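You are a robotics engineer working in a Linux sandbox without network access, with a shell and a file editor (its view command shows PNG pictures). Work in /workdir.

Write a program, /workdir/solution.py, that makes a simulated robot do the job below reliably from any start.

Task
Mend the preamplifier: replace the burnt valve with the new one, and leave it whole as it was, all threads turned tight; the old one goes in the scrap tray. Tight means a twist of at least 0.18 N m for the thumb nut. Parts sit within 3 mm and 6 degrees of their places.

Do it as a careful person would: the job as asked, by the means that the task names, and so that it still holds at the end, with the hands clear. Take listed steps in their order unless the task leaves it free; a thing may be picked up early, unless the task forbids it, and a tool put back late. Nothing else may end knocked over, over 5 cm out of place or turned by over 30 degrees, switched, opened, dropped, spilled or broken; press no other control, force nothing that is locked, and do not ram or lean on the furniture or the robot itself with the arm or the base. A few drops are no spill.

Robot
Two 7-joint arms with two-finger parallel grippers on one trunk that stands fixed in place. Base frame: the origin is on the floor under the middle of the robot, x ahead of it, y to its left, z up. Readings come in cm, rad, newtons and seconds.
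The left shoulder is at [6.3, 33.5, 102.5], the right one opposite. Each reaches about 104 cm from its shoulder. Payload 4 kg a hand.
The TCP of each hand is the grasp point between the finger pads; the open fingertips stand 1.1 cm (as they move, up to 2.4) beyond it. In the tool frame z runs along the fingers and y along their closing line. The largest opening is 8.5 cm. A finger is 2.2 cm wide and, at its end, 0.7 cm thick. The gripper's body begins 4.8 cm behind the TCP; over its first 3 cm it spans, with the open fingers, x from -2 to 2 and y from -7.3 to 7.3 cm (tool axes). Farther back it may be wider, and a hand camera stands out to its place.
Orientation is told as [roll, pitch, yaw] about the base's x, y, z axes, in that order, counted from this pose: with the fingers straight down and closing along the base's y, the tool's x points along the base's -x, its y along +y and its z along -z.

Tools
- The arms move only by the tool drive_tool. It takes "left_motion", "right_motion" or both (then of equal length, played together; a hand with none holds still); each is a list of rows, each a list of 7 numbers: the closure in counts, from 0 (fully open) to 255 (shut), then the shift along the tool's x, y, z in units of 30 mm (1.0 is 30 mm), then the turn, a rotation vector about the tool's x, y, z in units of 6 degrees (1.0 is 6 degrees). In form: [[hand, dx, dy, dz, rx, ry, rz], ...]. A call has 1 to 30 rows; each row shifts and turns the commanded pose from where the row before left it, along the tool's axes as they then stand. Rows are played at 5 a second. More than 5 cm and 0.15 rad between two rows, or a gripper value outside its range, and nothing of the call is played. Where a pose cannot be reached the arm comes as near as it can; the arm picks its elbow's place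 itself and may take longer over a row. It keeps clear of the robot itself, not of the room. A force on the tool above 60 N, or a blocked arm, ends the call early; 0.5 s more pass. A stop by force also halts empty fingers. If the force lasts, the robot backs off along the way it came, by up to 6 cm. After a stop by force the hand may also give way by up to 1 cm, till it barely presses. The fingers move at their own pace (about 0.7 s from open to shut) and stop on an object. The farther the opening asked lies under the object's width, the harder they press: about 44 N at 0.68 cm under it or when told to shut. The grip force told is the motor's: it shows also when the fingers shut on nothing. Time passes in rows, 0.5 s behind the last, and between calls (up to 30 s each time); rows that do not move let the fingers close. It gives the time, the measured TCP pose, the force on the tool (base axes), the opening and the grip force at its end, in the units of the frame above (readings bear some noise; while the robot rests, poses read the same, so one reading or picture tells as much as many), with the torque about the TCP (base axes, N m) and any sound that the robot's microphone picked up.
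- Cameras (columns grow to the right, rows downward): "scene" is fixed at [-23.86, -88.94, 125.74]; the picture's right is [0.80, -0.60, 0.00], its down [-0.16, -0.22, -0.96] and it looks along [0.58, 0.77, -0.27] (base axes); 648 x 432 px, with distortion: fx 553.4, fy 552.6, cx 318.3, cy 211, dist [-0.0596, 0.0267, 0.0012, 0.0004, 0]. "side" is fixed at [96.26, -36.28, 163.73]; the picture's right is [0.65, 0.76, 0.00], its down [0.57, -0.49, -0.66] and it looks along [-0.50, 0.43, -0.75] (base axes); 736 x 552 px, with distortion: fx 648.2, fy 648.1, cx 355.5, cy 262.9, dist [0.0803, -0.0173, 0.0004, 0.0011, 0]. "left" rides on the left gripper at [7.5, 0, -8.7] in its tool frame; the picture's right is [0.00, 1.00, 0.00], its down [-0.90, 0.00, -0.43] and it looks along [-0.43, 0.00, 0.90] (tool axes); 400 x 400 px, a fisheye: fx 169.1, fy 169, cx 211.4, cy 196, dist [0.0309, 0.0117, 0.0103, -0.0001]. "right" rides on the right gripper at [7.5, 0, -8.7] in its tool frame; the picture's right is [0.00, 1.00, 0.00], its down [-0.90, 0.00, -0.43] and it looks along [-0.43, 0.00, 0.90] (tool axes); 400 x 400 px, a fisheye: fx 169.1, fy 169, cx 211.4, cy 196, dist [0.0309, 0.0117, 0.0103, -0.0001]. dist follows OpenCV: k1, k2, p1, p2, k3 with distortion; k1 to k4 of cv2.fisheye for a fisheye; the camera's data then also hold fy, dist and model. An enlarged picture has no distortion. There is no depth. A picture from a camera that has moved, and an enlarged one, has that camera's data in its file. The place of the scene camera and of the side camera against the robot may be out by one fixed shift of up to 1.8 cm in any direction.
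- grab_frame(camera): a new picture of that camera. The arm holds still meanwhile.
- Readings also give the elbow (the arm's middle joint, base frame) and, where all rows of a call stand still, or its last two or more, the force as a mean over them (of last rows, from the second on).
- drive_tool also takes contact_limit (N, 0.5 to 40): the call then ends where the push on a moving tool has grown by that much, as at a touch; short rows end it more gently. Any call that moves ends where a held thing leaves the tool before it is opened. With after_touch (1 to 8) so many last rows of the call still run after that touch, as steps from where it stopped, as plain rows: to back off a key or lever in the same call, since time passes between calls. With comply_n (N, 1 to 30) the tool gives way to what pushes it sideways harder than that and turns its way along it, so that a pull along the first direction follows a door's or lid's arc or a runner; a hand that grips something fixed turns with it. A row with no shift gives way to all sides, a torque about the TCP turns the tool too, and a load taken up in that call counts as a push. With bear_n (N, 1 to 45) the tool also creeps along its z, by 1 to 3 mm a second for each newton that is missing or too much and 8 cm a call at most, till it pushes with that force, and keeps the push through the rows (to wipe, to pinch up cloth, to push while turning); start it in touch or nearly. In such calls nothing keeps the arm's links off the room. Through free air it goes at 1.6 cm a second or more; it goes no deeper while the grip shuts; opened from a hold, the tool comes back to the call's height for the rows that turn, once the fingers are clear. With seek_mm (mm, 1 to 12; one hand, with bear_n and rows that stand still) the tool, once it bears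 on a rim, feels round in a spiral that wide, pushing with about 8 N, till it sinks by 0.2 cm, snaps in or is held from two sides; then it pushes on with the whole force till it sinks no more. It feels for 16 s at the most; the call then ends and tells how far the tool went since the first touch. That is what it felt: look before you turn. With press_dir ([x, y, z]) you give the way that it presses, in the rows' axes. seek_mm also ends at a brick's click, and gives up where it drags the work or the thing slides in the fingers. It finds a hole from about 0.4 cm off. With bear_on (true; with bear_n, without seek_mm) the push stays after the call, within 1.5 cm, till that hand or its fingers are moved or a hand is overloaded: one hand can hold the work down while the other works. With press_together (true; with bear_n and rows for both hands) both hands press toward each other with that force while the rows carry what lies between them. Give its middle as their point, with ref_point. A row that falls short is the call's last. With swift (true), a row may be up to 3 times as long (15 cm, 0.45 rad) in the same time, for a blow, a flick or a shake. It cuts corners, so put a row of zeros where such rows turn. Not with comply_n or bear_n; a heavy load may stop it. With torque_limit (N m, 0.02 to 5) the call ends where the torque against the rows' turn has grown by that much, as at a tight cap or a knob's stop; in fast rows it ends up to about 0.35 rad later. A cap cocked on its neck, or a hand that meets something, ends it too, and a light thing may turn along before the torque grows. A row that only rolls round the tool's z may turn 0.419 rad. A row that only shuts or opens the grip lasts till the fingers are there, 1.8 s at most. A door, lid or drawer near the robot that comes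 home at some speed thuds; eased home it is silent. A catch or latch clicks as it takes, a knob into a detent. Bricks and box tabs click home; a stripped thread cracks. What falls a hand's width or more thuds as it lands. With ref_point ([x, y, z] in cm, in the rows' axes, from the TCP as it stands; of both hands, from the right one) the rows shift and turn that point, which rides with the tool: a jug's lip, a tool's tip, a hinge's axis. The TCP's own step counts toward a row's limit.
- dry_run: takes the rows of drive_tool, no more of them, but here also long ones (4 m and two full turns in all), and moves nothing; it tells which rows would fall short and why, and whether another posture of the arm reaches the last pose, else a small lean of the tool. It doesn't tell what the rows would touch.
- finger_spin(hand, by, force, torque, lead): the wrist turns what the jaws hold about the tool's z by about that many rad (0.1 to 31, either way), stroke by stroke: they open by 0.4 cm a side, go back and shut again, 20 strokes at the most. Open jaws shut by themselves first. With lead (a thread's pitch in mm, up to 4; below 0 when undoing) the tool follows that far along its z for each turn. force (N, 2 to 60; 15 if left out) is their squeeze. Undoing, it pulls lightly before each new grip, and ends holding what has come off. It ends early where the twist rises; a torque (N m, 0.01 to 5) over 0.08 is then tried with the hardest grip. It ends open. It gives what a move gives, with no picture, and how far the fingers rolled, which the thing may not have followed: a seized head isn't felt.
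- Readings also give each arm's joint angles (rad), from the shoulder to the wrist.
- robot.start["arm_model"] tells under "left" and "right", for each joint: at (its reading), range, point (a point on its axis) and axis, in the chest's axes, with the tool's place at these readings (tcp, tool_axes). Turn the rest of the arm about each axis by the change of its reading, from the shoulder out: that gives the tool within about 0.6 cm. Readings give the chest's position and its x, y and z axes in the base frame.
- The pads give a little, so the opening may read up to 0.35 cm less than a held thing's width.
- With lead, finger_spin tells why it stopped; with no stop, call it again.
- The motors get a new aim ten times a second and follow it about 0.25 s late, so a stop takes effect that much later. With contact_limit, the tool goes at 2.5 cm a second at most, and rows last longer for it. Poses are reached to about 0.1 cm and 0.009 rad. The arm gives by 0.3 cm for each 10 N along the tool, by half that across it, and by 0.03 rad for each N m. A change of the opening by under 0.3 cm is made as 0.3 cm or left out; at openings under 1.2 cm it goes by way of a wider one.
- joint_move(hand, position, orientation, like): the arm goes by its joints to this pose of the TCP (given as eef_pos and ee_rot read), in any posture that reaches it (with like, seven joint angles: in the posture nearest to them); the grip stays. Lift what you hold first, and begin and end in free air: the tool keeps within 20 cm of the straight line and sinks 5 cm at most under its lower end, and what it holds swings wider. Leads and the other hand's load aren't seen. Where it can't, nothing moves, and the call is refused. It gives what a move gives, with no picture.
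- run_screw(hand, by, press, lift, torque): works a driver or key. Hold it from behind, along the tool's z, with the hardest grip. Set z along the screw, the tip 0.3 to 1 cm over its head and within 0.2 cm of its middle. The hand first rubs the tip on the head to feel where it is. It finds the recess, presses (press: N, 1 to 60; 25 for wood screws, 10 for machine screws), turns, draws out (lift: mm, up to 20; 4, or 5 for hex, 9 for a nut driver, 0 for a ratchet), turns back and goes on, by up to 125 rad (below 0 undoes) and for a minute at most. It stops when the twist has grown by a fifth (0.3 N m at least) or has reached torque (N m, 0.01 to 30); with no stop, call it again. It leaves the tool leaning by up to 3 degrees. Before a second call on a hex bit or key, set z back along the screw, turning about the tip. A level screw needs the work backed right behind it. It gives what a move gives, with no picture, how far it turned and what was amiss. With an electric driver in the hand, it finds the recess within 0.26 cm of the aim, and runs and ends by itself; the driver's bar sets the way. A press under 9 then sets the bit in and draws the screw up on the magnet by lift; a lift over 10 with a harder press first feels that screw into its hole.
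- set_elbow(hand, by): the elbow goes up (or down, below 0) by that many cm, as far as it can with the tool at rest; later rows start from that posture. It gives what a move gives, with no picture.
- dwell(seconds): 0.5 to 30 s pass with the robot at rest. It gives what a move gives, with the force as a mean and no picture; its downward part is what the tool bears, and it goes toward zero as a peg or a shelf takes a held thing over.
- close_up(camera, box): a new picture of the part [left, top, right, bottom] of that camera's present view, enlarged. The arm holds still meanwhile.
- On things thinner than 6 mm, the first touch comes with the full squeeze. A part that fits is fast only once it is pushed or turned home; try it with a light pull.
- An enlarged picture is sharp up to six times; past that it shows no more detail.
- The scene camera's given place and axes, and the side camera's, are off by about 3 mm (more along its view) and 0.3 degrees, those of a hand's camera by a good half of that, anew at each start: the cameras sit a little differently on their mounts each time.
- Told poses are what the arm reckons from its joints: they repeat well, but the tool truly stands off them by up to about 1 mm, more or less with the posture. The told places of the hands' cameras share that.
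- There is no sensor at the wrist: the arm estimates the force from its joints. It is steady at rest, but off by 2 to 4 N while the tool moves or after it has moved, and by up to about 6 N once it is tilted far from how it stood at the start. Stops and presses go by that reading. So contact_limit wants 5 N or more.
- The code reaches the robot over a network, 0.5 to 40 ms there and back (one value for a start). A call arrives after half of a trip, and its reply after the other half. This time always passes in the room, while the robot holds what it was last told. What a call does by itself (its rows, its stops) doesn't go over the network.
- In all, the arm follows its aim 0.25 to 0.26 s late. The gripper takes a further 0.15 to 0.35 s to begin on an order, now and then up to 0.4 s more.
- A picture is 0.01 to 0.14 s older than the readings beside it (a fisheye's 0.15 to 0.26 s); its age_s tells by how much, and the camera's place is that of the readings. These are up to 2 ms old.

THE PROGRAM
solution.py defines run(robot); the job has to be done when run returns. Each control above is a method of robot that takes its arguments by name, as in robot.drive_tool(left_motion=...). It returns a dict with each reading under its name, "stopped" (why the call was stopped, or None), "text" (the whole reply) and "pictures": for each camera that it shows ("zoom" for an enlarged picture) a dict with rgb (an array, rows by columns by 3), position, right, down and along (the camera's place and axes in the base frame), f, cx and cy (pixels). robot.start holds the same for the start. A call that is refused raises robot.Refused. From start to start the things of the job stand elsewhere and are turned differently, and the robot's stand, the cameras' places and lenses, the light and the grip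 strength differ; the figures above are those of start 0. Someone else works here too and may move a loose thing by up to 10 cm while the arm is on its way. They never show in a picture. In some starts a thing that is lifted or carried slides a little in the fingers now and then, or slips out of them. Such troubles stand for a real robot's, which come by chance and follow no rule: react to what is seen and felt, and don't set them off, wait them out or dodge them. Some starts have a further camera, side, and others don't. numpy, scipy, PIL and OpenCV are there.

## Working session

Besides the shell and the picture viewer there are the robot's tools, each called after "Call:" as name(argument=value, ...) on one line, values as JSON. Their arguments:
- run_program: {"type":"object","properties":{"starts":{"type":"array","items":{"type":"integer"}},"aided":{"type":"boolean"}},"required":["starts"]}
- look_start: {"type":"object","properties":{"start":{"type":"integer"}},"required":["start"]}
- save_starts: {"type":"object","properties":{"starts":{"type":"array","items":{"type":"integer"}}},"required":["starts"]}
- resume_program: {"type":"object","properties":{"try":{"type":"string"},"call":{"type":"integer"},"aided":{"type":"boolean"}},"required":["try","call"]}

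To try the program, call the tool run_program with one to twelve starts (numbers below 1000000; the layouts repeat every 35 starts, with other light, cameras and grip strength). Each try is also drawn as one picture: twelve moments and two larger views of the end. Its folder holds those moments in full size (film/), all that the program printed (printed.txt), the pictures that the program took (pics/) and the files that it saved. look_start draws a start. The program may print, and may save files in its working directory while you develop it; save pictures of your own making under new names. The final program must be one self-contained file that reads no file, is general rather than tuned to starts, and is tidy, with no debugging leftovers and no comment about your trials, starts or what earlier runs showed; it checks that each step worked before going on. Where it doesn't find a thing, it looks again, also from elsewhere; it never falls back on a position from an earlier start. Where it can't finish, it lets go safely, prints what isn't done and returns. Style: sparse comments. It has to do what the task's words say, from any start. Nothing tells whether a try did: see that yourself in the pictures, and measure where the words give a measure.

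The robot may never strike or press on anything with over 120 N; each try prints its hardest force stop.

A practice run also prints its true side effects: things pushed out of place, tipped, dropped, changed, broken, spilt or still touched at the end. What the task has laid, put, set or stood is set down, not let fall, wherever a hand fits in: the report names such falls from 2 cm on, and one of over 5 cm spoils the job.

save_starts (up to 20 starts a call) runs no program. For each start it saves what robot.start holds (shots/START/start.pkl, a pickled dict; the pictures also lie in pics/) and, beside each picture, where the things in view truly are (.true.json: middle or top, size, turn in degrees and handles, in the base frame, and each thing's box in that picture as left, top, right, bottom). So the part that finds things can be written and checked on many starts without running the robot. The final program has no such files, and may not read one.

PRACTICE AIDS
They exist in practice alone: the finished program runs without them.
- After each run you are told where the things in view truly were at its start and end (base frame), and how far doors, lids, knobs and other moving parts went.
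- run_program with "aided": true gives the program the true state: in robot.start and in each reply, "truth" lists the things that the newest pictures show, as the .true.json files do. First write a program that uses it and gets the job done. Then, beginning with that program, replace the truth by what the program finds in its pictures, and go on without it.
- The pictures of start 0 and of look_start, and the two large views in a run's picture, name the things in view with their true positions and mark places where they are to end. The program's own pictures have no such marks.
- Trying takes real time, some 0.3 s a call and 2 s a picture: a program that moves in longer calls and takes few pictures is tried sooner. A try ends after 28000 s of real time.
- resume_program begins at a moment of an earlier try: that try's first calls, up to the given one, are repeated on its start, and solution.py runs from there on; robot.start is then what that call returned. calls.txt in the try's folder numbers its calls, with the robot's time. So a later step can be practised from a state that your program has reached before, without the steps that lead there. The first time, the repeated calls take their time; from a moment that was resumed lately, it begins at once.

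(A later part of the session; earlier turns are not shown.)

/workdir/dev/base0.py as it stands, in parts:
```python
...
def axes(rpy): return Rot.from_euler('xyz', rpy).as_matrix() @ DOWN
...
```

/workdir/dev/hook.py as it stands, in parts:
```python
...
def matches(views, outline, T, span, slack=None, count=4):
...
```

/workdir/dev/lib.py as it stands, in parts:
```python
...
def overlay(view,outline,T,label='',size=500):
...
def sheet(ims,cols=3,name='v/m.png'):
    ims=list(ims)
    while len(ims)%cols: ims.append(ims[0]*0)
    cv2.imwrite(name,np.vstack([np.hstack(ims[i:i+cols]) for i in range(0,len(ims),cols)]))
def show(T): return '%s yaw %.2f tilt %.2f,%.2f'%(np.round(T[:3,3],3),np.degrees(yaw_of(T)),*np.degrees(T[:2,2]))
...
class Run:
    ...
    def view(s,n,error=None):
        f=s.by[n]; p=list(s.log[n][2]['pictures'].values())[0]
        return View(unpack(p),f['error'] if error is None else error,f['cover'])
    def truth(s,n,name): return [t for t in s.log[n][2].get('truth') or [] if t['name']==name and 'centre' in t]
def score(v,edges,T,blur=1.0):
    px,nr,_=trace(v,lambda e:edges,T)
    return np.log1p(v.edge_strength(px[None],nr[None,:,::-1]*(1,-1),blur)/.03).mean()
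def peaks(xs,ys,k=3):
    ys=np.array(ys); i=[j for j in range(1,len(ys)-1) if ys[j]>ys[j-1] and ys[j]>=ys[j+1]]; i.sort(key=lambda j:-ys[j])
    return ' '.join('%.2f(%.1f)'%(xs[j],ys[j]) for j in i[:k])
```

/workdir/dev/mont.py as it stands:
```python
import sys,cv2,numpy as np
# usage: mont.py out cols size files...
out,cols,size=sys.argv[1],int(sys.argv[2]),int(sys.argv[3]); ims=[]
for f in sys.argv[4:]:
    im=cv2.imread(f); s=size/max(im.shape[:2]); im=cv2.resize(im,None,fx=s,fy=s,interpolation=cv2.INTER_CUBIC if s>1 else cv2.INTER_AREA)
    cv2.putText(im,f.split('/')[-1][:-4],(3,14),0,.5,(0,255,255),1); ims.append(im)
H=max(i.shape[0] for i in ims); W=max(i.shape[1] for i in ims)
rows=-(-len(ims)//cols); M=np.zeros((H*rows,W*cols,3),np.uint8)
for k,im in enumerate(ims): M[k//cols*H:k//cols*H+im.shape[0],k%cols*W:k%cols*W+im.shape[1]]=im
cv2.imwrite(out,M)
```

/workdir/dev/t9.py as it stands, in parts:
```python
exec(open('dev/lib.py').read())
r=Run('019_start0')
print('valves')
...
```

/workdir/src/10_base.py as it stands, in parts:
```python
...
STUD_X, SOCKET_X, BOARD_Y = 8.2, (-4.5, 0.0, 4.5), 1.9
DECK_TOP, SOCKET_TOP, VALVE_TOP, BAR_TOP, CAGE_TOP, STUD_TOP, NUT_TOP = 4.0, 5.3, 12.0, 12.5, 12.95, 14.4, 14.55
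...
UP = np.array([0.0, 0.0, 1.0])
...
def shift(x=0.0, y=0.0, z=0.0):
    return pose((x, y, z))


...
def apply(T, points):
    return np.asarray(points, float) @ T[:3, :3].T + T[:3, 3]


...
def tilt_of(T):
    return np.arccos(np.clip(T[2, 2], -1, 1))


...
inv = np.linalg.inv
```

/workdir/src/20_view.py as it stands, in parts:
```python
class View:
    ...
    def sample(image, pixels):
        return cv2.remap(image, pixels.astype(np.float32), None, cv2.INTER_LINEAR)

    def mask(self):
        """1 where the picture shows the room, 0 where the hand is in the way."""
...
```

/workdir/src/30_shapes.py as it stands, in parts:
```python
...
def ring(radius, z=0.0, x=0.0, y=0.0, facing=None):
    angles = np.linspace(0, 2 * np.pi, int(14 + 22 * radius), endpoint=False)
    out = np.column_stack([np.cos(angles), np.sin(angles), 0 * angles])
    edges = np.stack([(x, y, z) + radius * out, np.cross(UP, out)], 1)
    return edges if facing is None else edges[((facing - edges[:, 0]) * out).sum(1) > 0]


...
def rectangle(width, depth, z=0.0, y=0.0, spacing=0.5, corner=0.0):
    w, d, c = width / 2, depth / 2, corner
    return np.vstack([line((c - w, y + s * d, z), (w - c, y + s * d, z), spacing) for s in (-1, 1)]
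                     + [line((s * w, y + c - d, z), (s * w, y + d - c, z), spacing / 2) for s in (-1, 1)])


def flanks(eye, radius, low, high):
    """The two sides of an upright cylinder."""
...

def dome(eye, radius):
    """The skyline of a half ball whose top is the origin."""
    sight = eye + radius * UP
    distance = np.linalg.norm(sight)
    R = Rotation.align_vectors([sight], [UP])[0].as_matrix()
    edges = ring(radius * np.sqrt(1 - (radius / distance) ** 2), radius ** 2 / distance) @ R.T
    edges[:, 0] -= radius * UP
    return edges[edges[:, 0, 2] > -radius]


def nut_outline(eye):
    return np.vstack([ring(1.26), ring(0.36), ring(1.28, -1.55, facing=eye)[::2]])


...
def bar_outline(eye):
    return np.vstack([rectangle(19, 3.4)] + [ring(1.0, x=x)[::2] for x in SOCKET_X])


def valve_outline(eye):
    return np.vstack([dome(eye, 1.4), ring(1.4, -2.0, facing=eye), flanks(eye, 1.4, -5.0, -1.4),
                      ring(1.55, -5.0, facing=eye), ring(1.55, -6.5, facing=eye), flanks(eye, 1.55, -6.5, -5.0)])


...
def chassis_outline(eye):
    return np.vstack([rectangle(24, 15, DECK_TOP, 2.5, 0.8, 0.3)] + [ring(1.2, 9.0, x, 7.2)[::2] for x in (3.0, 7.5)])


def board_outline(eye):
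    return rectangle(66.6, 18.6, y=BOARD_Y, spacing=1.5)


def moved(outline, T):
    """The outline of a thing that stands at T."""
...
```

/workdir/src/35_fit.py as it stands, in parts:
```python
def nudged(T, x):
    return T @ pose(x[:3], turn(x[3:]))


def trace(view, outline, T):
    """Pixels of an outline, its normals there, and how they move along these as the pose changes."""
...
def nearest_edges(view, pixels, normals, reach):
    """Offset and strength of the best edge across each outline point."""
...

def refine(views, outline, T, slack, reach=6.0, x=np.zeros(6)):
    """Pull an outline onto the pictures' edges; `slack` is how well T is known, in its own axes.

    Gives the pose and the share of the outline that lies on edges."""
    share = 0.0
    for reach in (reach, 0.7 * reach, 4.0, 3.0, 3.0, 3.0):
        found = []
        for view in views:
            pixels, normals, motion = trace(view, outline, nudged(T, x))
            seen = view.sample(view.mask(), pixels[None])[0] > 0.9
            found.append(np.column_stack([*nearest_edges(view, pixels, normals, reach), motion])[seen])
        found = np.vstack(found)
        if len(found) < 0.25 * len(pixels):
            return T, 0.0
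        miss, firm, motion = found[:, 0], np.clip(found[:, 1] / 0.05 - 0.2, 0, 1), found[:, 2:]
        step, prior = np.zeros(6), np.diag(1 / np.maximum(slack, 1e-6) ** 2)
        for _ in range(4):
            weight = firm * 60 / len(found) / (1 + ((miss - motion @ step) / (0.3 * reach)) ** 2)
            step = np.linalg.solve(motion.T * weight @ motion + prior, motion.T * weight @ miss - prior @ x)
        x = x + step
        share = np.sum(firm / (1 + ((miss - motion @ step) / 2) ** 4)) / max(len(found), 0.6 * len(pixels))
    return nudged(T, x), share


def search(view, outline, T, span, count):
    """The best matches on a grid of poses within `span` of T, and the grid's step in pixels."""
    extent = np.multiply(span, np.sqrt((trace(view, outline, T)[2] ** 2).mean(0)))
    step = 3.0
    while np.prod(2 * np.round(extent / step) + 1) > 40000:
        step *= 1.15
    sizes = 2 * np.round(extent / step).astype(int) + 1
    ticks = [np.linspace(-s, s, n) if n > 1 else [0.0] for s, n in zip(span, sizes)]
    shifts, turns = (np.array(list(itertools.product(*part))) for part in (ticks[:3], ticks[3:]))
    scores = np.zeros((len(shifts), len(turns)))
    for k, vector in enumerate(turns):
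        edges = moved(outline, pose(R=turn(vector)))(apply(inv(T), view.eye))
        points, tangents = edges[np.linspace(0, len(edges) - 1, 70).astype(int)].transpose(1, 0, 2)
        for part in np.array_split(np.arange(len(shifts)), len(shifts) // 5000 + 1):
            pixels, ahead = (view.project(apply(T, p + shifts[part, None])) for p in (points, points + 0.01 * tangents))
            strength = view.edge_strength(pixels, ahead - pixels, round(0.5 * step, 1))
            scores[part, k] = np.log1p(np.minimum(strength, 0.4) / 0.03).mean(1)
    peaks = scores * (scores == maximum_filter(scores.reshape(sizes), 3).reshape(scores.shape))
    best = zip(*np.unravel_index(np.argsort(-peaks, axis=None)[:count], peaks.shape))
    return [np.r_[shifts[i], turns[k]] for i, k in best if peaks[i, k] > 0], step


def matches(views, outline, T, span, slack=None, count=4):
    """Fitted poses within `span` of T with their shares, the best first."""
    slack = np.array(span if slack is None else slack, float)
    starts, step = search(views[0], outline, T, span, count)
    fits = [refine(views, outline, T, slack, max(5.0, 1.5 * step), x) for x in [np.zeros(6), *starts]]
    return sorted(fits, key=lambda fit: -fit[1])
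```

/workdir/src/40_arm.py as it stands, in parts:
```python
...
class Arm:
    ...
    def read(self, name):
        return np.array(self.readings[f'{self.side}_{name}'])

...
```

View /workdir/v/m.png

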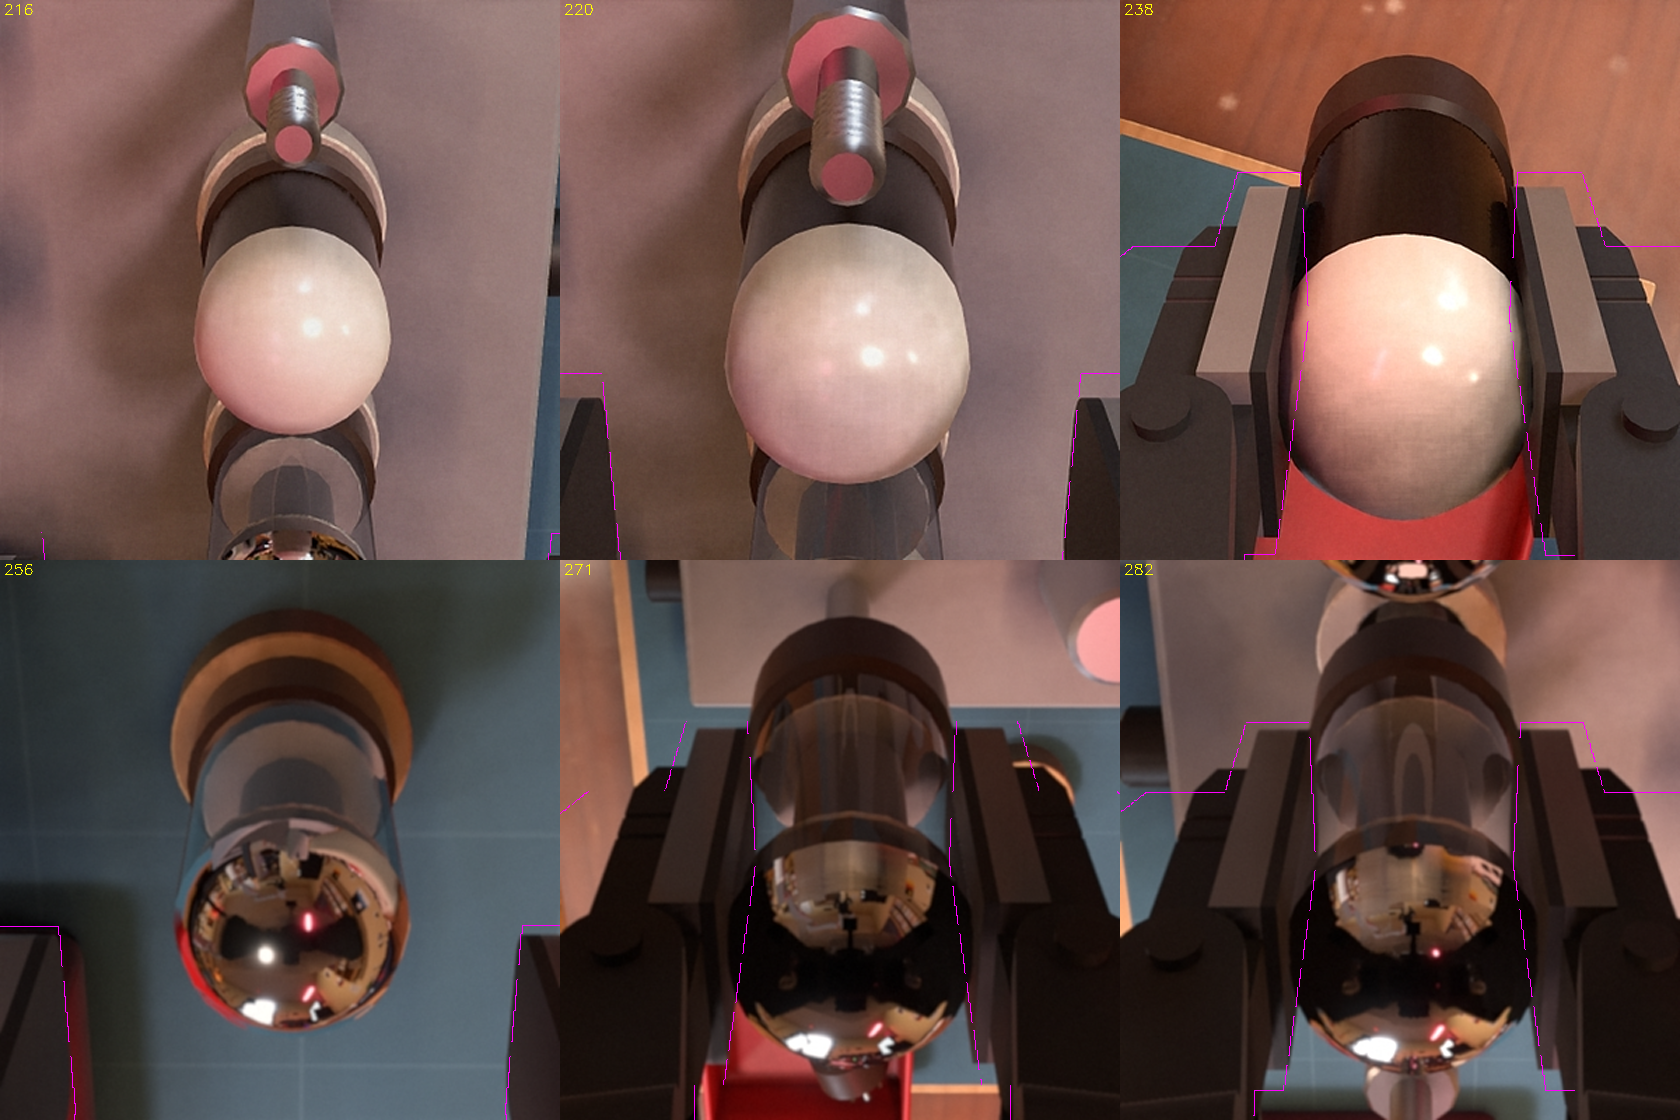

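```bash
cd /workdir && cat > dev/t10.py <<'E'
exec(open('dev/lib.py').read())
r=Run('019_start0')
def edome(eye,R,H):
    k=np.array([1,1,H/R]); return dome(eye/k,R)*k
def poses():
    for n in (216,220): yield n,shift(54.97,.15,88.87)
    for n in (252,256): yield n,shift(61.3,-12.8,84.75)
    for n in (238,271,282):
        f=r.by[n]; yield n,f['tool']@(r.by[271]['in_hand'] if n==282 else f['in_hand'])
for n,T in poses():
    v=r.view(n); eye=apply(inv(T),v.eye)
    if n>260 or n==238: print(np.round(inv(r.by[n]['tool'])@T,2)[:3].tolist())
    zs=np.arange(-7.5,-.8,.02)
    print(n,'r1.55',peaks(zs,[score(v,ring(1.55,z,facing=eye),T) for z in zs],4),'| r1.4',peaks(zs,[score(v,ring(1.4,z,facing=eye),T) for z in zs],5))
    best=[]
    for R in np.arange(1.25,1.5,.02):
        for H in np.arange(1.0,2.0,.05):
            for dz in np.arange(-.3,.31,.03):
                e=edome(eye,R,H); e[:,0,2]+=dz
                best.append((score(v,e,T,1.5),R,H,dz))
    best.sort(reverse=True); print('    dome',np.round(best[:4],2).tolist())
E
python dev/t10.py
```

```text
216 r1.55 -5.10(2.4) -4.36(2.0) -4.44(2.0) -4.16(2.0) | r1.4 -1.94(2.9) -4.68(2.4) -5.02(2.1) -7.18(1.5) -5.84(1.3)
    dome [[2.5, 1.41, 1.6, 0.3], [2.49, 1.41, 1.55, 0.27], [2.49, 1.41, 1.65, 0.3], [2.49, 1.41, 1.5, 0.24]]
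220 r1.55 -5.18(1.9) -1.58(1.6) -6.48(1.4) -6.44(1.4) | r1.4 -1.98(2.9) -4.78(1.8) -5.04(1.6) -4.42(1.1) -7.48(1.0)
    dome [[2.21, 1.41, 1.65, 0.27], [2.21, 1.41, 1.7, 0.3], [2.21, 1.41, 1.6, 0.24], [2.19, 1.41, 1.55, 0.24]]
252 r1.55 -4.38(2.5) -5.16(2.4) -6.52(2.0) -3.34(1.8) | r1.4 -5.16(2.7) -5.88(2.1) -7.30(2.0) -3.96(2.0) -4.44(1.9)
    dome [[2.84, 1.35, 1.0, -0.06], [2.84, 1.43, 1.0, -0.3], [2.84, 1.35, 1.05, -0.03], [2.84, 1.43, 1.15, -0.18]]
256 r1.55 -4.56(2.1) -6.48(2.1) -5.14(2.0) -3.74(1.6) | r1.4 -5.04(2.6) -1.00(2.2) -4.74(2.0) -4.12(1.9) -7.02(1.8)
    dome [[2.71, 1.41, 1.2, 0.06], [2.71, 1.41, 1.15, 0.03], [2.71, 1.41, 1.1, -0.03], [2.71, 1.41, 1.1, -0.0]]
[[1.0, -0.0, -0.0, 0.03], [-0.0, -1.0, -0.01, 0.0], [0.0, 0.01, -1.0, -1.56]]
238 r1.55 -4.84(1.7) -6.72(1.6) -1.86(1.5) -5.34(0.9) | r1.4 -7.10(1.9) -5.18(1.8) -2.08(1.7) -5.68(1.2) -4.98(0.8)
    dome [[1.9, 1.25, 1.1, 0.06], [1.88, 1.25, 1.15, 0.09], [1.87, 1.25, 1.2, 0.09], [1.87, 1.25, 1.0, 0.03]]
[[1.0, 0.0, 0.0, 0.03], [0.0, -1.0, 0.0, 0.0], [0.0, 0.0, -1.0, -1.57]]
271 r1.55 -6.42(2.7) -5.10(1.7) -3.86(1.3) -4.50(1.3) | r1.4 -6.82(2.3) -4.16(1.9) -4.80(1.8) -4.76(1.7) -5.44(1.4)
    dome [[1.6, 1.31, 1.0, 0.18], [1.58, 1.31, 1.05, 0.21], [1.55, 1.39, 1.0, 0.09], [1.55, 1.39, 1.05, 0.12]]
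[[1.0, 0.0, 0.0, 0.03], [0.0, -1.0, 0.0, -0.0], [0.0, 0.0, -1.0, -1.57]]
282 r1.55 -6.40(2.0) -5.08(2.0) -3.84(1.3) -7.00(1.2) | r1.4 -4.74(1.8) -6.82(1.6) -7.38(1.6) -4.12(1.6) -7.26(1.5)
    dome [[1.71, 1.31, 1.1, 0.24], [1.7, 1.39, 1.4, 0.27], [1.69, 1.31, 1.0, 0.21], [1.69, 1.31, 1.05, 0.21]]
```

```bash
cd /workdir && cp -r src src_v1 && python - <<'E'
import re
def sub(f,a,b):
    s=open(f).read(); assert s.count(a)==1,(f,a,s.count(a)); open(f,'w').write(s.replace(a,b))
f='src/30_shapes.py'
sub(f,"""    return np.vstack([ring(1.26), ring(0.36), ring(1.28, -1.55, facing=eye)[::2]])""",
"""    return np.vstack([ring(1.26), ring(0.34), ring(1.28, -1.18, facing=eye)[::2]])""")
sub(f,"[ring(1.0, x=x)[::2] for x in SOCKET_X]","[ring(1.08, x=x)[::2] for x in SOCKET_X]")
sub(f,'''def dome(eye, radius):
    """The skyline of a half ball whose top is the origin."""
    sight = eye + radius * UP
''','''def dome(eye, radius, z):
    """The skyline of the upper half of a ball."""
    sight = eye - z * UP
''')
sub(f,'''    edges[:, 0] -= radius * UP
    return edges[edges[:, 0, 2] > -radius]
''','''    edges[:, 0] += z * UP
    return edges[edges[:, 0, 2] > z]
''')
sub(f,'''    return np.vstack([dome(eye, 1.4), ring(1.4, -2.0, facing=eye), flanks(eye, 1.4, -5.0, -1.4),
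                      ring(1.55, -5.0, facing=eye), ring(1.55, -6.5, facing=eye), flanks(eye, 1.55, -6.5, -5.0)])
''','''    return np.vstack([dome(eye, 1.41, -1.2), flanks(eye, 1.39, -5.1, -1.2)[::2],
                      ring(1.55, -5.12, facing=eye), ring(1.55, -6.47, facing=eye), flanks(eye, 1.55, -6.47, -5.12)])


def burnt_outline(eye):
    return np.vstack([valve_outline(eye), ring(1.4, -1.96, facing=eye)])
''')
sub(f,"rectangle(24, 15, DECK_TOP, 2.5, 0.8, 0.3)] + [ring(1.2, 9.0, x, 7.2)","rectangle(23.9, 14.9, DECK_TOP, 2.47, 0.8, 0.3)] + [ring(1.18, 9.0, x, 6.9)")
sub(f,'''def board_outline(eye):
    return rectangle(66.6, 18.6, y=BOARD_Y, spacing=1.5)


''','')
E
cat > dev/t11.py <<'E'
exec(open('dev/lib.py').read())
r=Run('019_start0'); ims=[]
for n,o in ((109,nut_outline),(144,nut_outline),(238,burnt_outline),(271,valve_outline),(282,valve_outline),(201,bar_outline),(325,bar_outline),(329,bar_outline),(172,cage_outline),(367,cage_outline),(371,cage_outline)):
    f=r.by[n]; v=r.view(n); ih=r.by[{282:271,329:325,371:367}.get(n,n)]['in_hand']
    out=moved(o,ih)
    m=matches([v],out,f['tool'],(1,0,1,0,0.2,0),(0.12,0.03,0.4,0.004,0.08,0.004))
    print(n,[ '%.2f %s'%(s,show(inv(f['tool'])@T)) for T,s in m[:2]])
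    ims.append(overlay(v,out,m[0][0],str(n),420))
for n,o in ((69,nut_outline),(72,nut_outline),(91,nut_outline),(94,nut_outline),(121,nut_outline),(124,nut_outline),(385,nut_outline),(216,burnt_outline),(220,burnt_outline),(252,valve_outline),(256,valve_outline),(182,bar_outline),(186,bar_outline),(300,bar_outline),(305,bar_outline),(154,cage_outline),(158,cage_outline)):
    f=r.by[n]; v=r.view(n); yaw=.1*(o in (bar_outline,cage_outline))
    T,s=matches([v],o,f['T'],(1,1,0,0,0,yaw),(1,1,.3,0,0,yaw))[0]
    ray=T[:3,3]-v.eye; P=shift(*(ray*(f['T'][2,3]-T[2,3])/ray[2]))@T
    print(n,o.__name__,round(s,2),show(T),'|',show(P))
    if n in (94,): ims.append(overlay(v,o,T,str(n),420))
sheet(ims,4)
E
python dev/t11.py
```

```text
109 ['0.66 [ 0.23  -0.019 -0.287] yaw 0.00 tilt -4.72,-0.04', '0.64 [ 0.216 -0.018 -0.278] yaw 0.00 tilt -4.50,-0.05']
144 ['0.72 [-0.023 -0.007  0.559] yaw 0.00 tilt -4.18,-0.05', '0.72 [ 0.129 -0.03   0.305] yaw 0.00 tilt -1.91,-0.13']
238 ['0.94 [ 0.003 -0.071  0.153] yaw -0.00 tilt 0.60,-0.08', '0.88 [-0.143 -0.071  0.405] yaw -0.00 tilt 1.34,-0.01']
271 ['0.93 [-0.024 -0.035  0.005] yaw -0.00 tilt -0.04,-0.11', '0.92 [-0.023 -0.034  0.004] yaw -0.00 tilt -0.05,-0.11']
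282 ['0.91 [-0.016 -0.028 -0.038] yaw -0.00 tilt 0.05,0.03', '0.88 [-0.057 -0.024  0.079] yaw -0.00 tilt -0.11,-0.11']
201 ['0.87 [-0.037 -0.024 -0.018] yaw -0.02 tilt 0.63,-0.06', '0.87 [-0.037 -0.024 -0.018] yaw -0.02 tilt 0.63,-0.06']
325 ['0.94 [ 0.062 -0.039  0.07 ] yaw -0.13 tilt -0.60,-0.07', '0.94 [ 0.062 -0.039  0.07 ] yaw -0.13 tilt -0.60,-0.07']
329 ['0.93 [ 0.064 -0.04   0.07 ] yaw -0.16 tilt -0.67,-0.07', '0.93 [ 0.06  -0.041  0.064] yaw -0.16 tilt -0.62,-0.07']
172 ['0.87 [ 0.018 -0.055  0.082] yaw -0.21 tilt 0.52,-0.01', '0.87 [ 0.018 -0.054  0.083] yaw -0.21 tilt 0.52,-0.01']
367 ['0.90 [ 0.041 -0.027  0.161] yaw -0.02 tilt 0.51,0.01', '0.90 [ 0.041 -0.027  0.16 ] yaw -0.02 tilt 0.51,0.01']
371 ['0.89 [ 0.041 -0.043  0.139] yaw -0.12 tilt -0.00,-0.03', '0.89 [ 0.039 -0.044  0.13 ] yaw -0.14 tilt -0.01,-0.04']
69 nut_outline 0.85 [54.96  12.656 91.786] yaw -90.03 tilt -0.00,0.00 | [54.957 12.851 91.403] yaw -90.03 tilt -0.00,0.00
72 nut_outline 0.85 [54.982 12.621 91.762] yaw -90.03 tilt -0.00,-0.00 | [54.982 12.814 91.446] yaw -90.03 tilt -0.00,-0.00
91 nut_outline 0.74 [54.953 12.926 91.872] yaw -90.03 tilt -0.00,-0.00 | [54.948 13.153 91.45 ] yaw -90.03 tilt -0.00,-0.00
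94 nut_outline 0.72 [54.979 12.945 91.886] yaw -90.03 tilt -0.00,-0.00 | [54.983 13.209 91.458] yaw -90.03 tilt -0.00,-0.00
121 nut_outline 0.78 [54.994 -3.584 91.542] yaw -90.03 tilt -0.00,-0.00 | [54.994 -3.515 91.403] yaw -90.03 tilt -0.00,-0.00
124 nut_outline 0.81 [54.979 -3.79  91.76 ] yaw -90.03 tilt 0.00,-0.00 | [54.978 -3.587 91.423] yaw -90.03 tilt 0.00,-0.00
385 nut_outline 0.9 [56.769 23.825 78.932] yaw -29.65 tilt 0.00,-0.00 | [56.666 23.883 78.453] yaw -29.65 tilt 0.00,-0.00
216 burnt_outline 0.91 [54.966  0.175 88.802] yaw -89.76 tilt 0.00,-0.00 | [54.967  0.168 88.819] yaw -89.76 tilt 0.00,-0.00
220 burnt_outline 0.83 [54.985  0.162 88.814] yaw -89.76 tilt 0.00,0.00 | [54.985  0.148 88.835] yaw -89.76 tilt 0.00,0.00
252 valve_outline 0.92 [ 61.288 -12.861  84.422] yaw 90.24 tilt 0.00,0.00 | [ 61.288 -12.745  84.753] yaw 90.24 tilt 0.00,0.00
256 valve_outline 0.93 [ 61.278 -12.829  84.645] yaw 90.24 tilt 0.00,-0.00 | [ 61.278 -12.762  84.753] yaw 90.24 tilt 0.00,-0.00
182 bar_outline 0.93 [54.966  4.653 89.44 ] yaw -89.79 tilt 0.00,-0.00 | [54.966  4.693 89.353] yaw -89.79 tilt 0.00,-0.00
186 bar_outline 0.92 [54.997  4.63  89.444] yaw -89.78 tilt 0.00,-0.00 | [54.997  4.647 89.415] yaw -89.78 tilt 0.00,-0.00
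300 bar_outline 0.99 [60.341 28.667 77.795] yaw -90.31 tilt -0.00,0.00 | [60.341 28.704 77.653] yaw -90.31 tilt -0.00,0.00
305 bar_outline 0.99 [60.363 28.626 77.748] yaw -90.32 tilt 0.00,0.00 | [60.363 28.646 77.714] yaw -90.32 tilt 0.00,0.00
154 cage_outline 0.93 [54.984  4.658 89.775] yaw -89.85 tilt 0.00,0.00 | [54.984  4.645 89.803] yaw -89.85 tilt 0.00,0.00
158 cage_outline 0.92 [55.012  4.652 89.747] yaw -89.79 tilt 0.00,-0.00 | [55.012  4.629 89.783] yaw -89.79 tilt 0.00,-0.00
```

View /workdir/v/m.png

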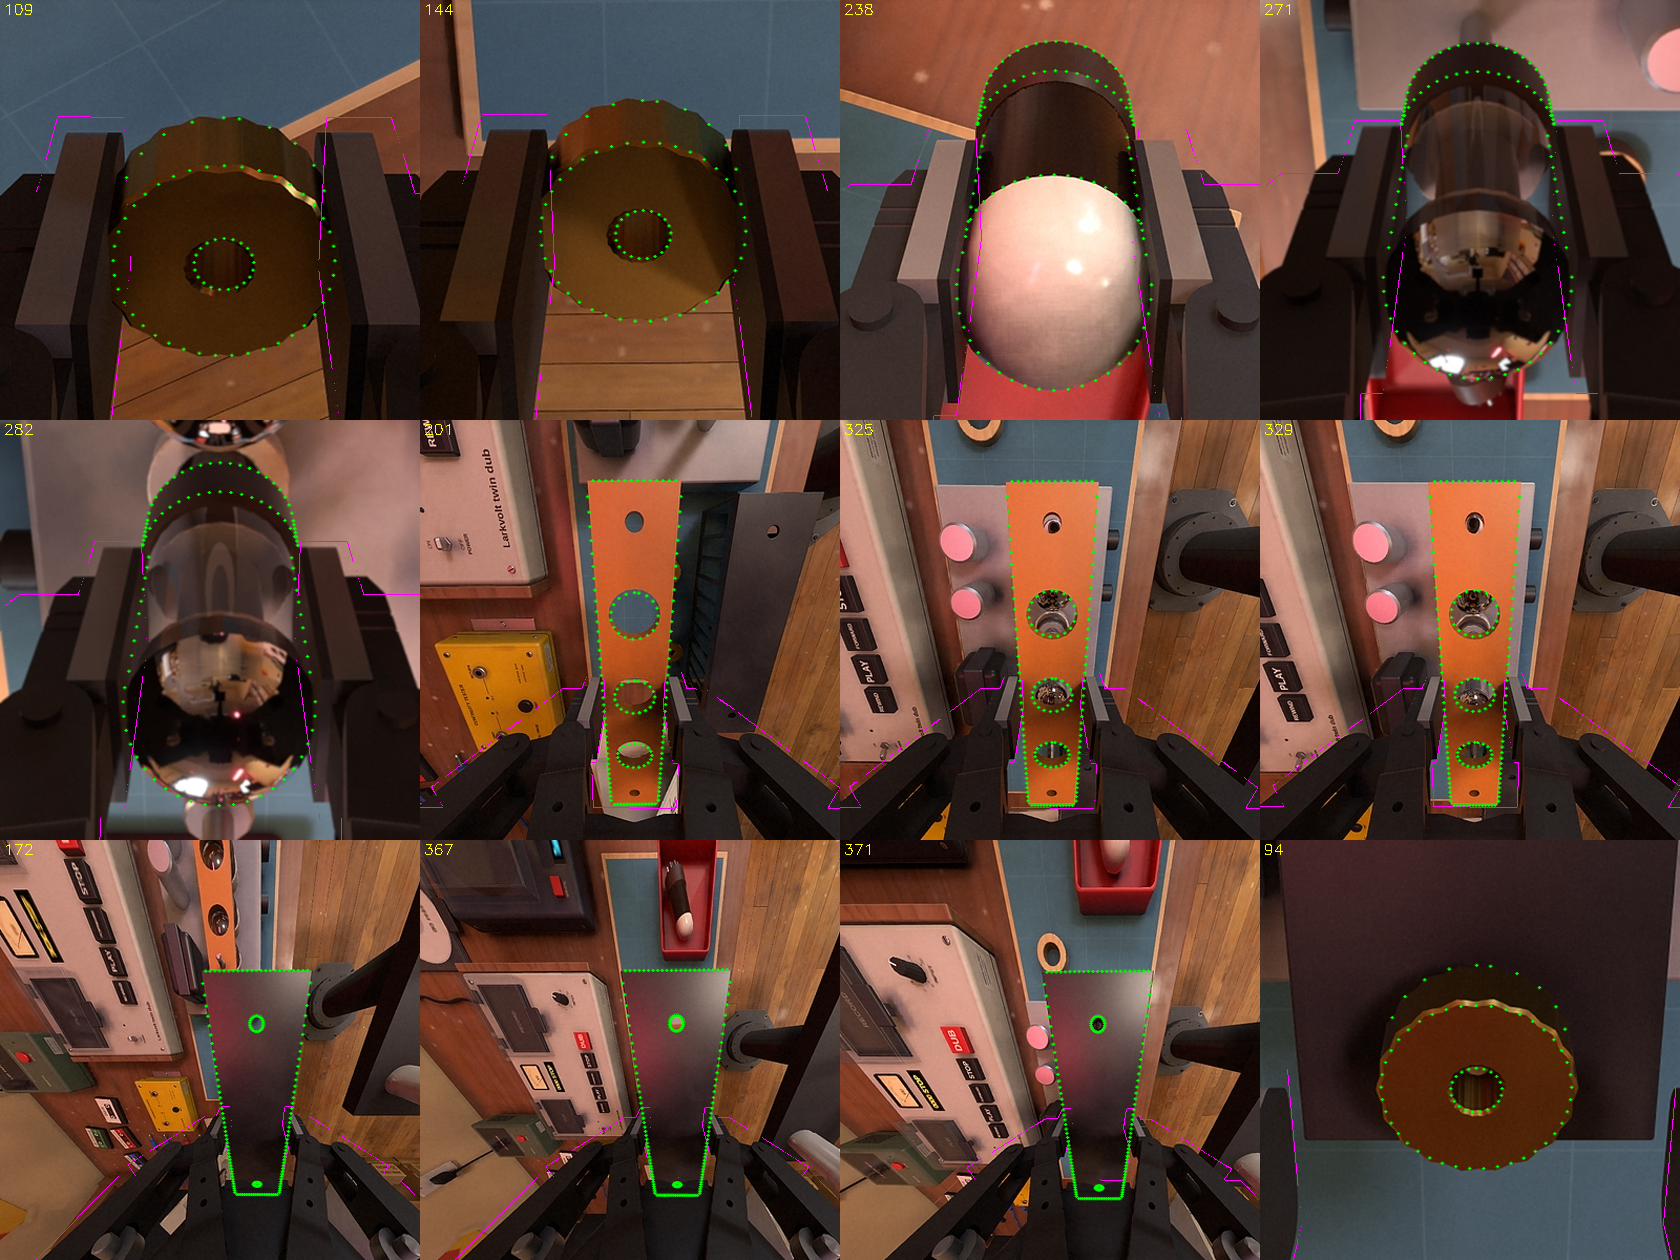

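```bash
cd /workdir && cat > dev/t12.py <<'E'
exec(open('dev/lib.py').read())
r=Run('019_start0'); ims=[]
def mk(R,zr,inner,low,h):
    return lambda eye: np.vstack([ring(R,zr), ring(h,-0.04), ring(1.3,low,facing=eye)[::2]]+([ring(inner,facing=eye)[::2]] if inner else []))
for par in ((1.3,-.05,0,-1.15,.34),(1.3,-.05,1.25,-1.15,.34),(1.29,-.03,0,-1.15,.35),(1.28,-.0,0,-1.15,.35),(1.3,-.03,0,-1.1,.35),(1.3,-.03,1.25,-1.2,.35),(1.31,-.07,1.25,-1.15,.35)):
    o=mk(*par); out=[]
    for n in (109,144):
        f=r.by[n]; v=r.view(n); ol=moved(o,f['in_hand'])
        T,s=matches([v],ol,f['tool'],(1,0,1,0,0.2,0),(0.12,0.03,0.4,0.004,0.08,0.004))[0]; D=inv(f['tool'])@T
        out.append('%.2f x%.2f z%.2f t%.1f'%(s,D[0,3],D[2,3],np.degrees(D[0,2])))
        if par[2]==1.25 and par[1]==-.05: ims.append(overlay(v,ol,T,str(n),800))
    for n,z in ((69,91.45),(72,91.45),(91,92.0),(94,92.0),(121,91.45),(124,91.45),(385,78.5)):
        f=r.by[n]; v=r.view(n)
        T,s=matches([v],o,f['T'],(1,1,0,0,0,0),(1,1,.5,0.1,0.1,0))[0]
        out.append('%.2f dz%.2f t%.0f'%(s,T[2,3]-z,np.degrees(tilt_of(T))))
    print(par,' | '.join(out))
sheet(ims,2)
for n in (109,144):
    f=r.by[n]; print([ (t['centre'],t['foot_top_z'],t['tilt']) for t in r.truth(n,'thumb nut')], show(f['tool']), f['in_hand'][:3,3])
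E
python dev/t12.py
```

```text
(1.3, -0.05, 0, -1.15, 0.34) 0.75 x0.22 z-0.36 t-2.9 | 0.73 x-0.17 z0.64 t-1.5 | 0.87 dz-0.03 t1 | 0.88 dz-0.08 t1 | 0.78 dz-0.13 t2 | 0.82 dz-0.10 t2 | 0.92 dz-0.10 t2 | 0.89 dz-0.15 t2 | 0.93 dz-0.29 t2
(1.3, -0.05, 1.25, -1.15, 0.34) 0.77 x0.22 z-0.37 t-2.8 | 0.74 x-0.15 z0.62 t-1.6 | 0.86 dz-0.03 t1 | 0.85 dz-0.10 t1 | 0.87 dz-0.05 t1 | 0.84 dz-0.08 t1 | 0.90 dz-0.02 t1 | 0.88 dz-0.16 t2 | 0.93 dz-0.18 t2
(1.29, -0.03, 0, -1.15, 0.35) 0.87 x0.25 z-0.38 t-3.3 | 0.77 x-0.10 z0.60 t-2.5 | 0.84 dz-0.00 t1 | 0.80 dz-0.06 t1 | 0.81 dz-0.14 t2 | 0.79 dz-0.23 t4 | 0.88 dz-0.17 t3 | 0.88 dz-0.10 t2 | 0.95 dz-0.11 t3
(1.28, -0.0, 0, -1.15, 0.35) 0.83 x0.16 z-0.35 t-1.0 | 0.79 x-0.13 z0.61 t-1.7 | 0.84 dz-0.01 t2 | 0.82 dz-0.24 t1 | 0.85 dz-0.24 t1 | 0.79 dz-0.26 t1 | 0.85 dz0.18 t1 | 0.84 dz-0.19 t0 | 0.95 dz-0.00 t4
(1.3, -0.03, 0, -1.1, 0.35) 0.87 x0.25 z-0.41 t-2.0 | 0.81 x-0.07 z0.53 t-1.1 | 0.87 dz-0.03 t1 | 0.87 dz-0.08 t0 | 0.84 dz-0.18 t2 | 0.86 dz-0.09 t1 | 0.93 dz-0.07 t1 | 0.88 dz-0.09 t1 | 0.93 dz-0.31 t2
(1.3, -0.03, 1.25, -1.2, 0.35) 0.67 x0.15 z-0.28 t-2.7 | 0.69 x-0.15 z0.61 t-2.0 | 0.85 dz0.03 t1 | 0.82 dz0.07 t2 | 0.84 dz-0.13 t1 | 0.81 dz0.04 t1 | 0.86 dz0.00 t0 | 0.82 dz-0.01 t0 | 0.90 dz-0.22 t2
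(1.31, -0.07, 1.25, -1.15, 0.35) 0.72 x0.21 z-0.39 t-2.1 | 0.77 x-0.11 z0.56 t-1.3 | 0.85 dz-0.07 t1 | 0.87 dz-0.12 t0 | 0.85 dz-0.10 t0 | 0.85 dz-0.09 t1 | 0.89 dz-0.15 t2 | 0.86 dz-0.12 t1 | 0.90 dz-0.33 t2
[([56.3, 24.1, 94.4], [93.6, 95.2], 0), ([55.0, -3.6, 90.6], [89.8, 91.4], 0)] [55.95 24.26 95.65] yaw 149.77 tilt -0.10,0.06 [-0.00984727  0.          1.08000132]
[([56.7, 23.8, 77.7], [76.9, 78.5], 0), ([56.1, 33.2, 93.4], [92.6, 94.3], 1)] [56.04 33.19 95.65] yaw 141.49 tilt 1.49,-0.52 [-0.02615749  0.          1.0896594 ]
```

View /workdir/v/m.png

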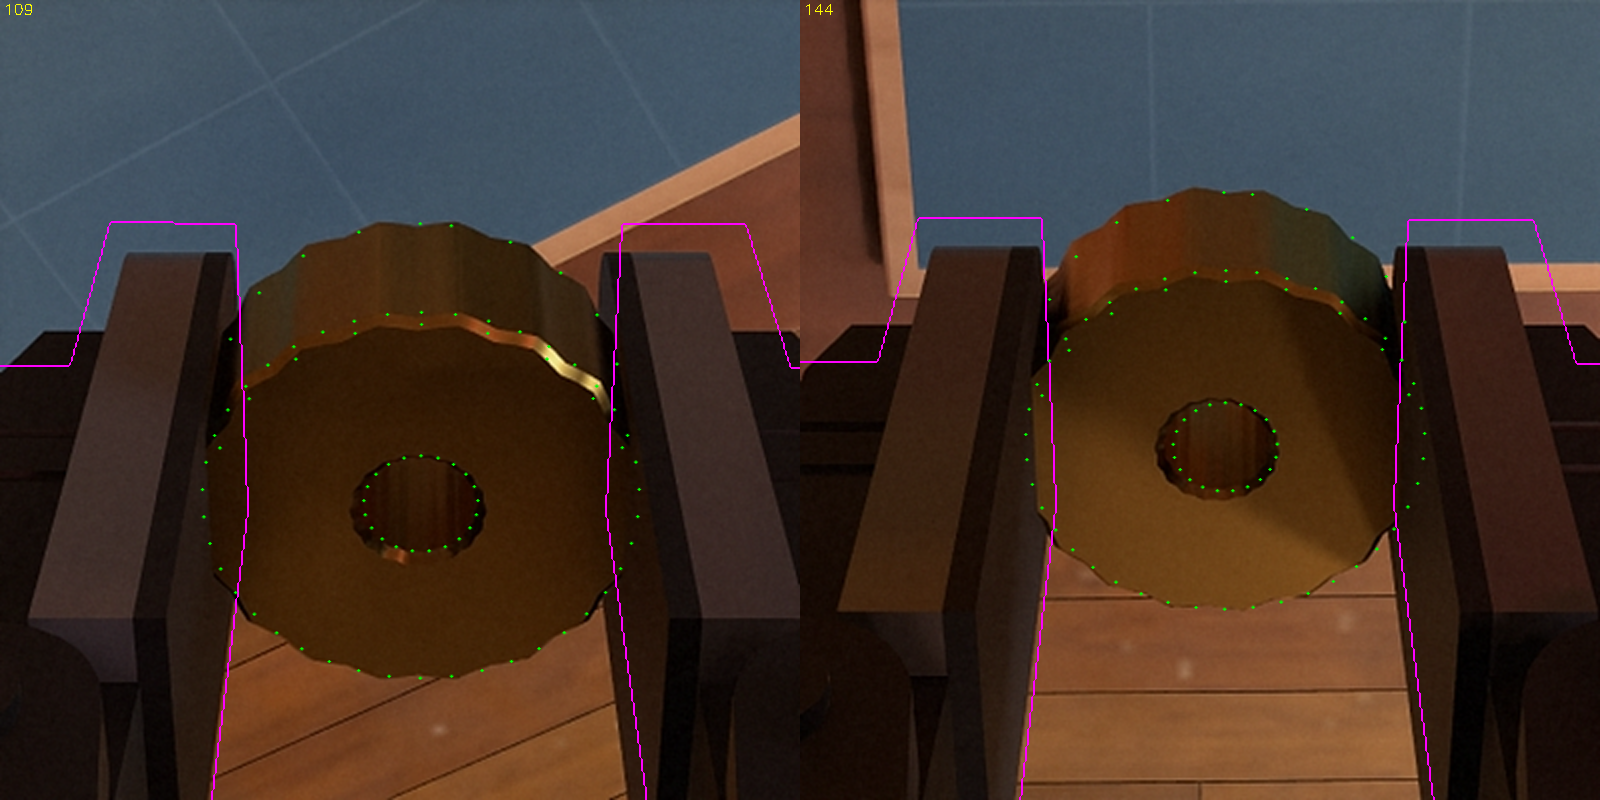

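```bash
cd /workdir && python - <<'E'
def sub(f,a,b):
    s=open(f).read(); assert s.count(a)==1,(f,a,s.count(a)); open(f,'w').write(s.replace(a,b))
sub('src/30_shapes.py',"[ring(1.26), ring(0.34), ring(1.28, -1.18, facing=eye)[::2]]","[ring(1.285, -0.03), ring(0.35, -0.04), ring(1.3, -1.1, facing=eye)[::2]]")
s=open('src/35_fit.py').read()
a=s.index('def refine('); b=s.index('def search(')
s=s[:a]+'''def refine(view, outline, T, slack, reach, x):
    """Pull an outline onto the picture's edges; `slack` is how well T is known, in its own axes.

    Gives the pose and the share of the outline that lies on edges."""
    prior = np.diag(1 / np.maximum(slack, 1e-6) ** 2)
    for reach in (reach, 0.7 * reach, 4.0, 3.0, 3.0, 3.0):
        pixels, normals, motion = trace(view, outline, nudged(T, x))
        seen = view.sample(view.mask(), pixels[None])[0] > 0.9
        if seen.mean() < 0.25:
            return T, 0.0
        miss, strength = nearest_edges(view, pixels[seen], normals[seen], reach)
        firm, motion, step = np.clip(strength / 0.05 - 0.2, 0, 1), motion[seen], np.zeros(6)
        variance = 1 + 0.03 ** 2 * (motion[:, :2] ** 2).sum(1).mean()
        for _ in range(4):
            weight = firm * 20 / seen.sum() / variance / (1 + ((miss - motion @ step) / (0.3 * reach)) ** 2)
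            step = np.linalg.solve(motion.T * weight @ motion + prior, motion.T * weight @ miss - prior @ x)
        x = x + step
    return nudged(T, x), np.sum(firm / (1 + ((miss - motion @ step) / 2) ** 4)) / max(seen.sum(), 0.6 * len(seen))


'''+s[b:]
s=s.replace("def matches(views, outline","def matches(view, outline").replace("search(views[0], outline","search(view, outline").replace("refine(views, outline, T, slack, max","refine(view, outline, T, slack, max")
open('src/35_fit.py','w').write(s)
E
sed -i 's/matches(\[v\],/matches(v,/' dev/t11.py dev/t12.py; sed -i 's/(0.12,0.03,0.4,0.004,0.08,0.004)/(0.08,0.04,0.4,0.004,0.08,0.004)/' dev/t11.py; python dev/t11.py
```

```text
109 ['0.58 [-0.003 -0.011 -0.127] yaw 0.00 tilt -1.95,-0.01', '0.58 [-0.002 -0.011 -0.127] yaw 0.00 tilt -1.97,-0.01']
144 ['0.72 [ 0.018 -0.019  0.322] yaw 0.00 tilt 0.46,-0.02', '0.26 [ 0.063 -0.015  1.196] yaw 0.00 tilt 3.85,-0.01']
238 ['0.95 [-0.001 -0.058  0.163] yaw -0.00 tilt 0.59,-0.11', '0.75 [ 0.009 -0.054  0.284] yaw -0.00 tilt -0.30,-0.11']
271 ['0.90 [-0.006 -0.033 -0.005] yaw -0.00 tilt -0.24,-0.07', '0.90 [-0.006 -0.033 -0.006] yaw -0.00 tilt -0.23,-0.06']
282 ['0.90 [-0.004 -0.022 -0.051] yaw -0.00 tilt -0.04,-0.02', '0.87 [-0.01  -0.022  0.032] yaw -0.00 tilt -0.51,-0.05']
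201 ['0.88 [-0.027 -0.022 -0.014] yaw -0.02 tilt 0.56,-0.03', '0.88 [-0.027 -0.022 -0.014] yaw -0.02 tilt 0.56,-0.03']
325 ['0.93 [ 0.039 -0.036  0.048] yaw -0.10 tilt -0.37,-0.04', '0.93 [ 0.039 -0.036  0.048] yaw -0.10 tilt -0.37,-0.04']
329 ['0.93 [ 0.037 -0.037  0.044] yaw -0.11 tilt -0.40,-0.04', '0.93 [ 0.037 -0.037  0.044] yaw -0.11 tilt -0.40,-0.04']
172 ['0.87 [ 0.013 -0.048  0.077] yaw -0.16 tilt 0.51,-0.01', '0.87 [ 0.012 -0.049  0.075] yaw -0.15 tilt 0.51,-0.01']
367 ['0.91 [ 0.029 -0.02   0.126] yaw -0.02 tilt 0.49,0.00', '0.90 [ 0.029 -0.02   0.12 ] yaw -0.02 tilt 0.45,0.00']
371 ['0.89 [ 0.033 -0.038  0.123] yaw -0.11 tilt 0.03,-0.01', '0.89 [ 0.033 -0.038  0.123] yaw -0.11 tilt 0.03,-0.01']
69 nut_outline 0.82 [54.958 12.822 91.494] yaw -90.03 tilt -0.00,-0.00 | [54.957 12.868 91.403] yaw -90.03 tilt -0.00,-0.00
72 nut_outline 0.82 [54.98  12.813 91.483] yaw -90.03 tilt -0.00,-0.00 | [54.98  12.836 91.446] yaw -90.03 tilt -0.00,-0.00
91 nut_outline 0.77 [54.937 13.069 91.619] yaw -90.03 tilt 0.00,0.00 | [54.935 13.161 91.45 ] yaw -90.03 tilt 0.00,0.00
94 nut_outline 0.7 [54.972 13.104 91.637] yaw -90.03 tilt -0.00,0.00 | [54.973 13.215 91.458] yaw -90.03 tilt -0.00,0.00
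121 nut_outline 0.85 [54.981 -3.605 91.513] yaw -90.03 tilt -0.00,-0.00 | [54.981 -3.55  91.403] yaw -90.03 tilt -0.00,-0.00
124 nut_outline 0.82 [54.981 -3.622 91.507] yaw -90.03 tilt 0.00,-0.00 | [54.981 -3.571 91.423] yaw -90.03 tilt 0.00,-0.00
385 nut_outline 0.91 [56.664 23.884 78.485] yaw -29.65 tilt 0.00,-0.00 | [56.657 23.888 78.453] yaw -29.65 tilt 0.00,-0.00
216 burnt_outline 0.91 [54.966  0.174 88.805] yaw -89.76 tilt 0.00,-0.00 | [54.967  0.168 88.819] yaw -89.76 tilt 0.00,-0.00
220 burnt_outline 0.83 [54.985  0.161 88.815] yaw -89.76 tilt 0.00,0.00 | [54.985  0.148 88.835] yaw -89.76 tilt 0.00,0.00
252 valve_outline 0.91 [ 61.287 -12.829  84.569] yaw 90.24 tilt 0.00,0.00 | [ 61.287 -12.764  84.753] yaw 90.24 tilt 0.00,0.00
256 valve_outline 0.93 [ 61.278 -12.826  84.655] yaw 90.24 tilt 0.00,-0.00 | [ 61.278 -12.765  84.753] yaw 90.24 tilt 0.00,-0.00
182 bar_outline 0.93 [54.967  4.653 89.436] yaw -89.79 tilt 0.00,-0.00 | [54.966  4.691 89.353] yaw -89.79 tilt 0.00,-0.00
186 bar_outline 0.92 [54.998  4.63  89.443] yaw -89.78 tilt 0.00,-0.00 | [54.997  4.647 89.415] yaw -89.78 tilt 0.00,-0.00
300 bar_outline 0.99 [60.34  28.669 77.781] yaw -90.31 tilt 0.00,-0.00 | [60.34  28.703 77.653] yaw -90.31 tilt 0.00,-0.00
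305 bar_outline 0.99 [60.363 28.627 77.747] yaw -90.32 tilt -0.00,-0.00 | [60.363 28.646 77.714] yaw -90.32 tilt -0.00,-0.00
154 cage_outline 0.93 [54.985  4.657 89.776] yaw -89.85 tilt 0.00,0.00 | [54.985  4.645 89.803] yaw -89.85 tilt 0.00,0.00
158 cage_outline 0.92 [55.012  4.653 89.749] yaw -89.79 tilt 0.00,0.00 | [55.012  4.631 89.783] yaw -89.79 tilt 0.00,0.00
```

```bash
cd /workdir && ls shots/3 shots/3/pics; python dev/mont.py v/m.png 3 600 $(for i in 0 3 12 13 18 22 25 32 9; do ls shots/$i/pics/*scene.png; done)
```

```text
shots/3:
pics
start.pkl

shots/3/pics:
000_left.json
000_left.png
000_left.true.json
000_right.json
000_right.png
000_right.true.json
000_scene.json
000_scene.png
000_scene.true.json
000_side.json
000_side.png
000_side.true.json
```

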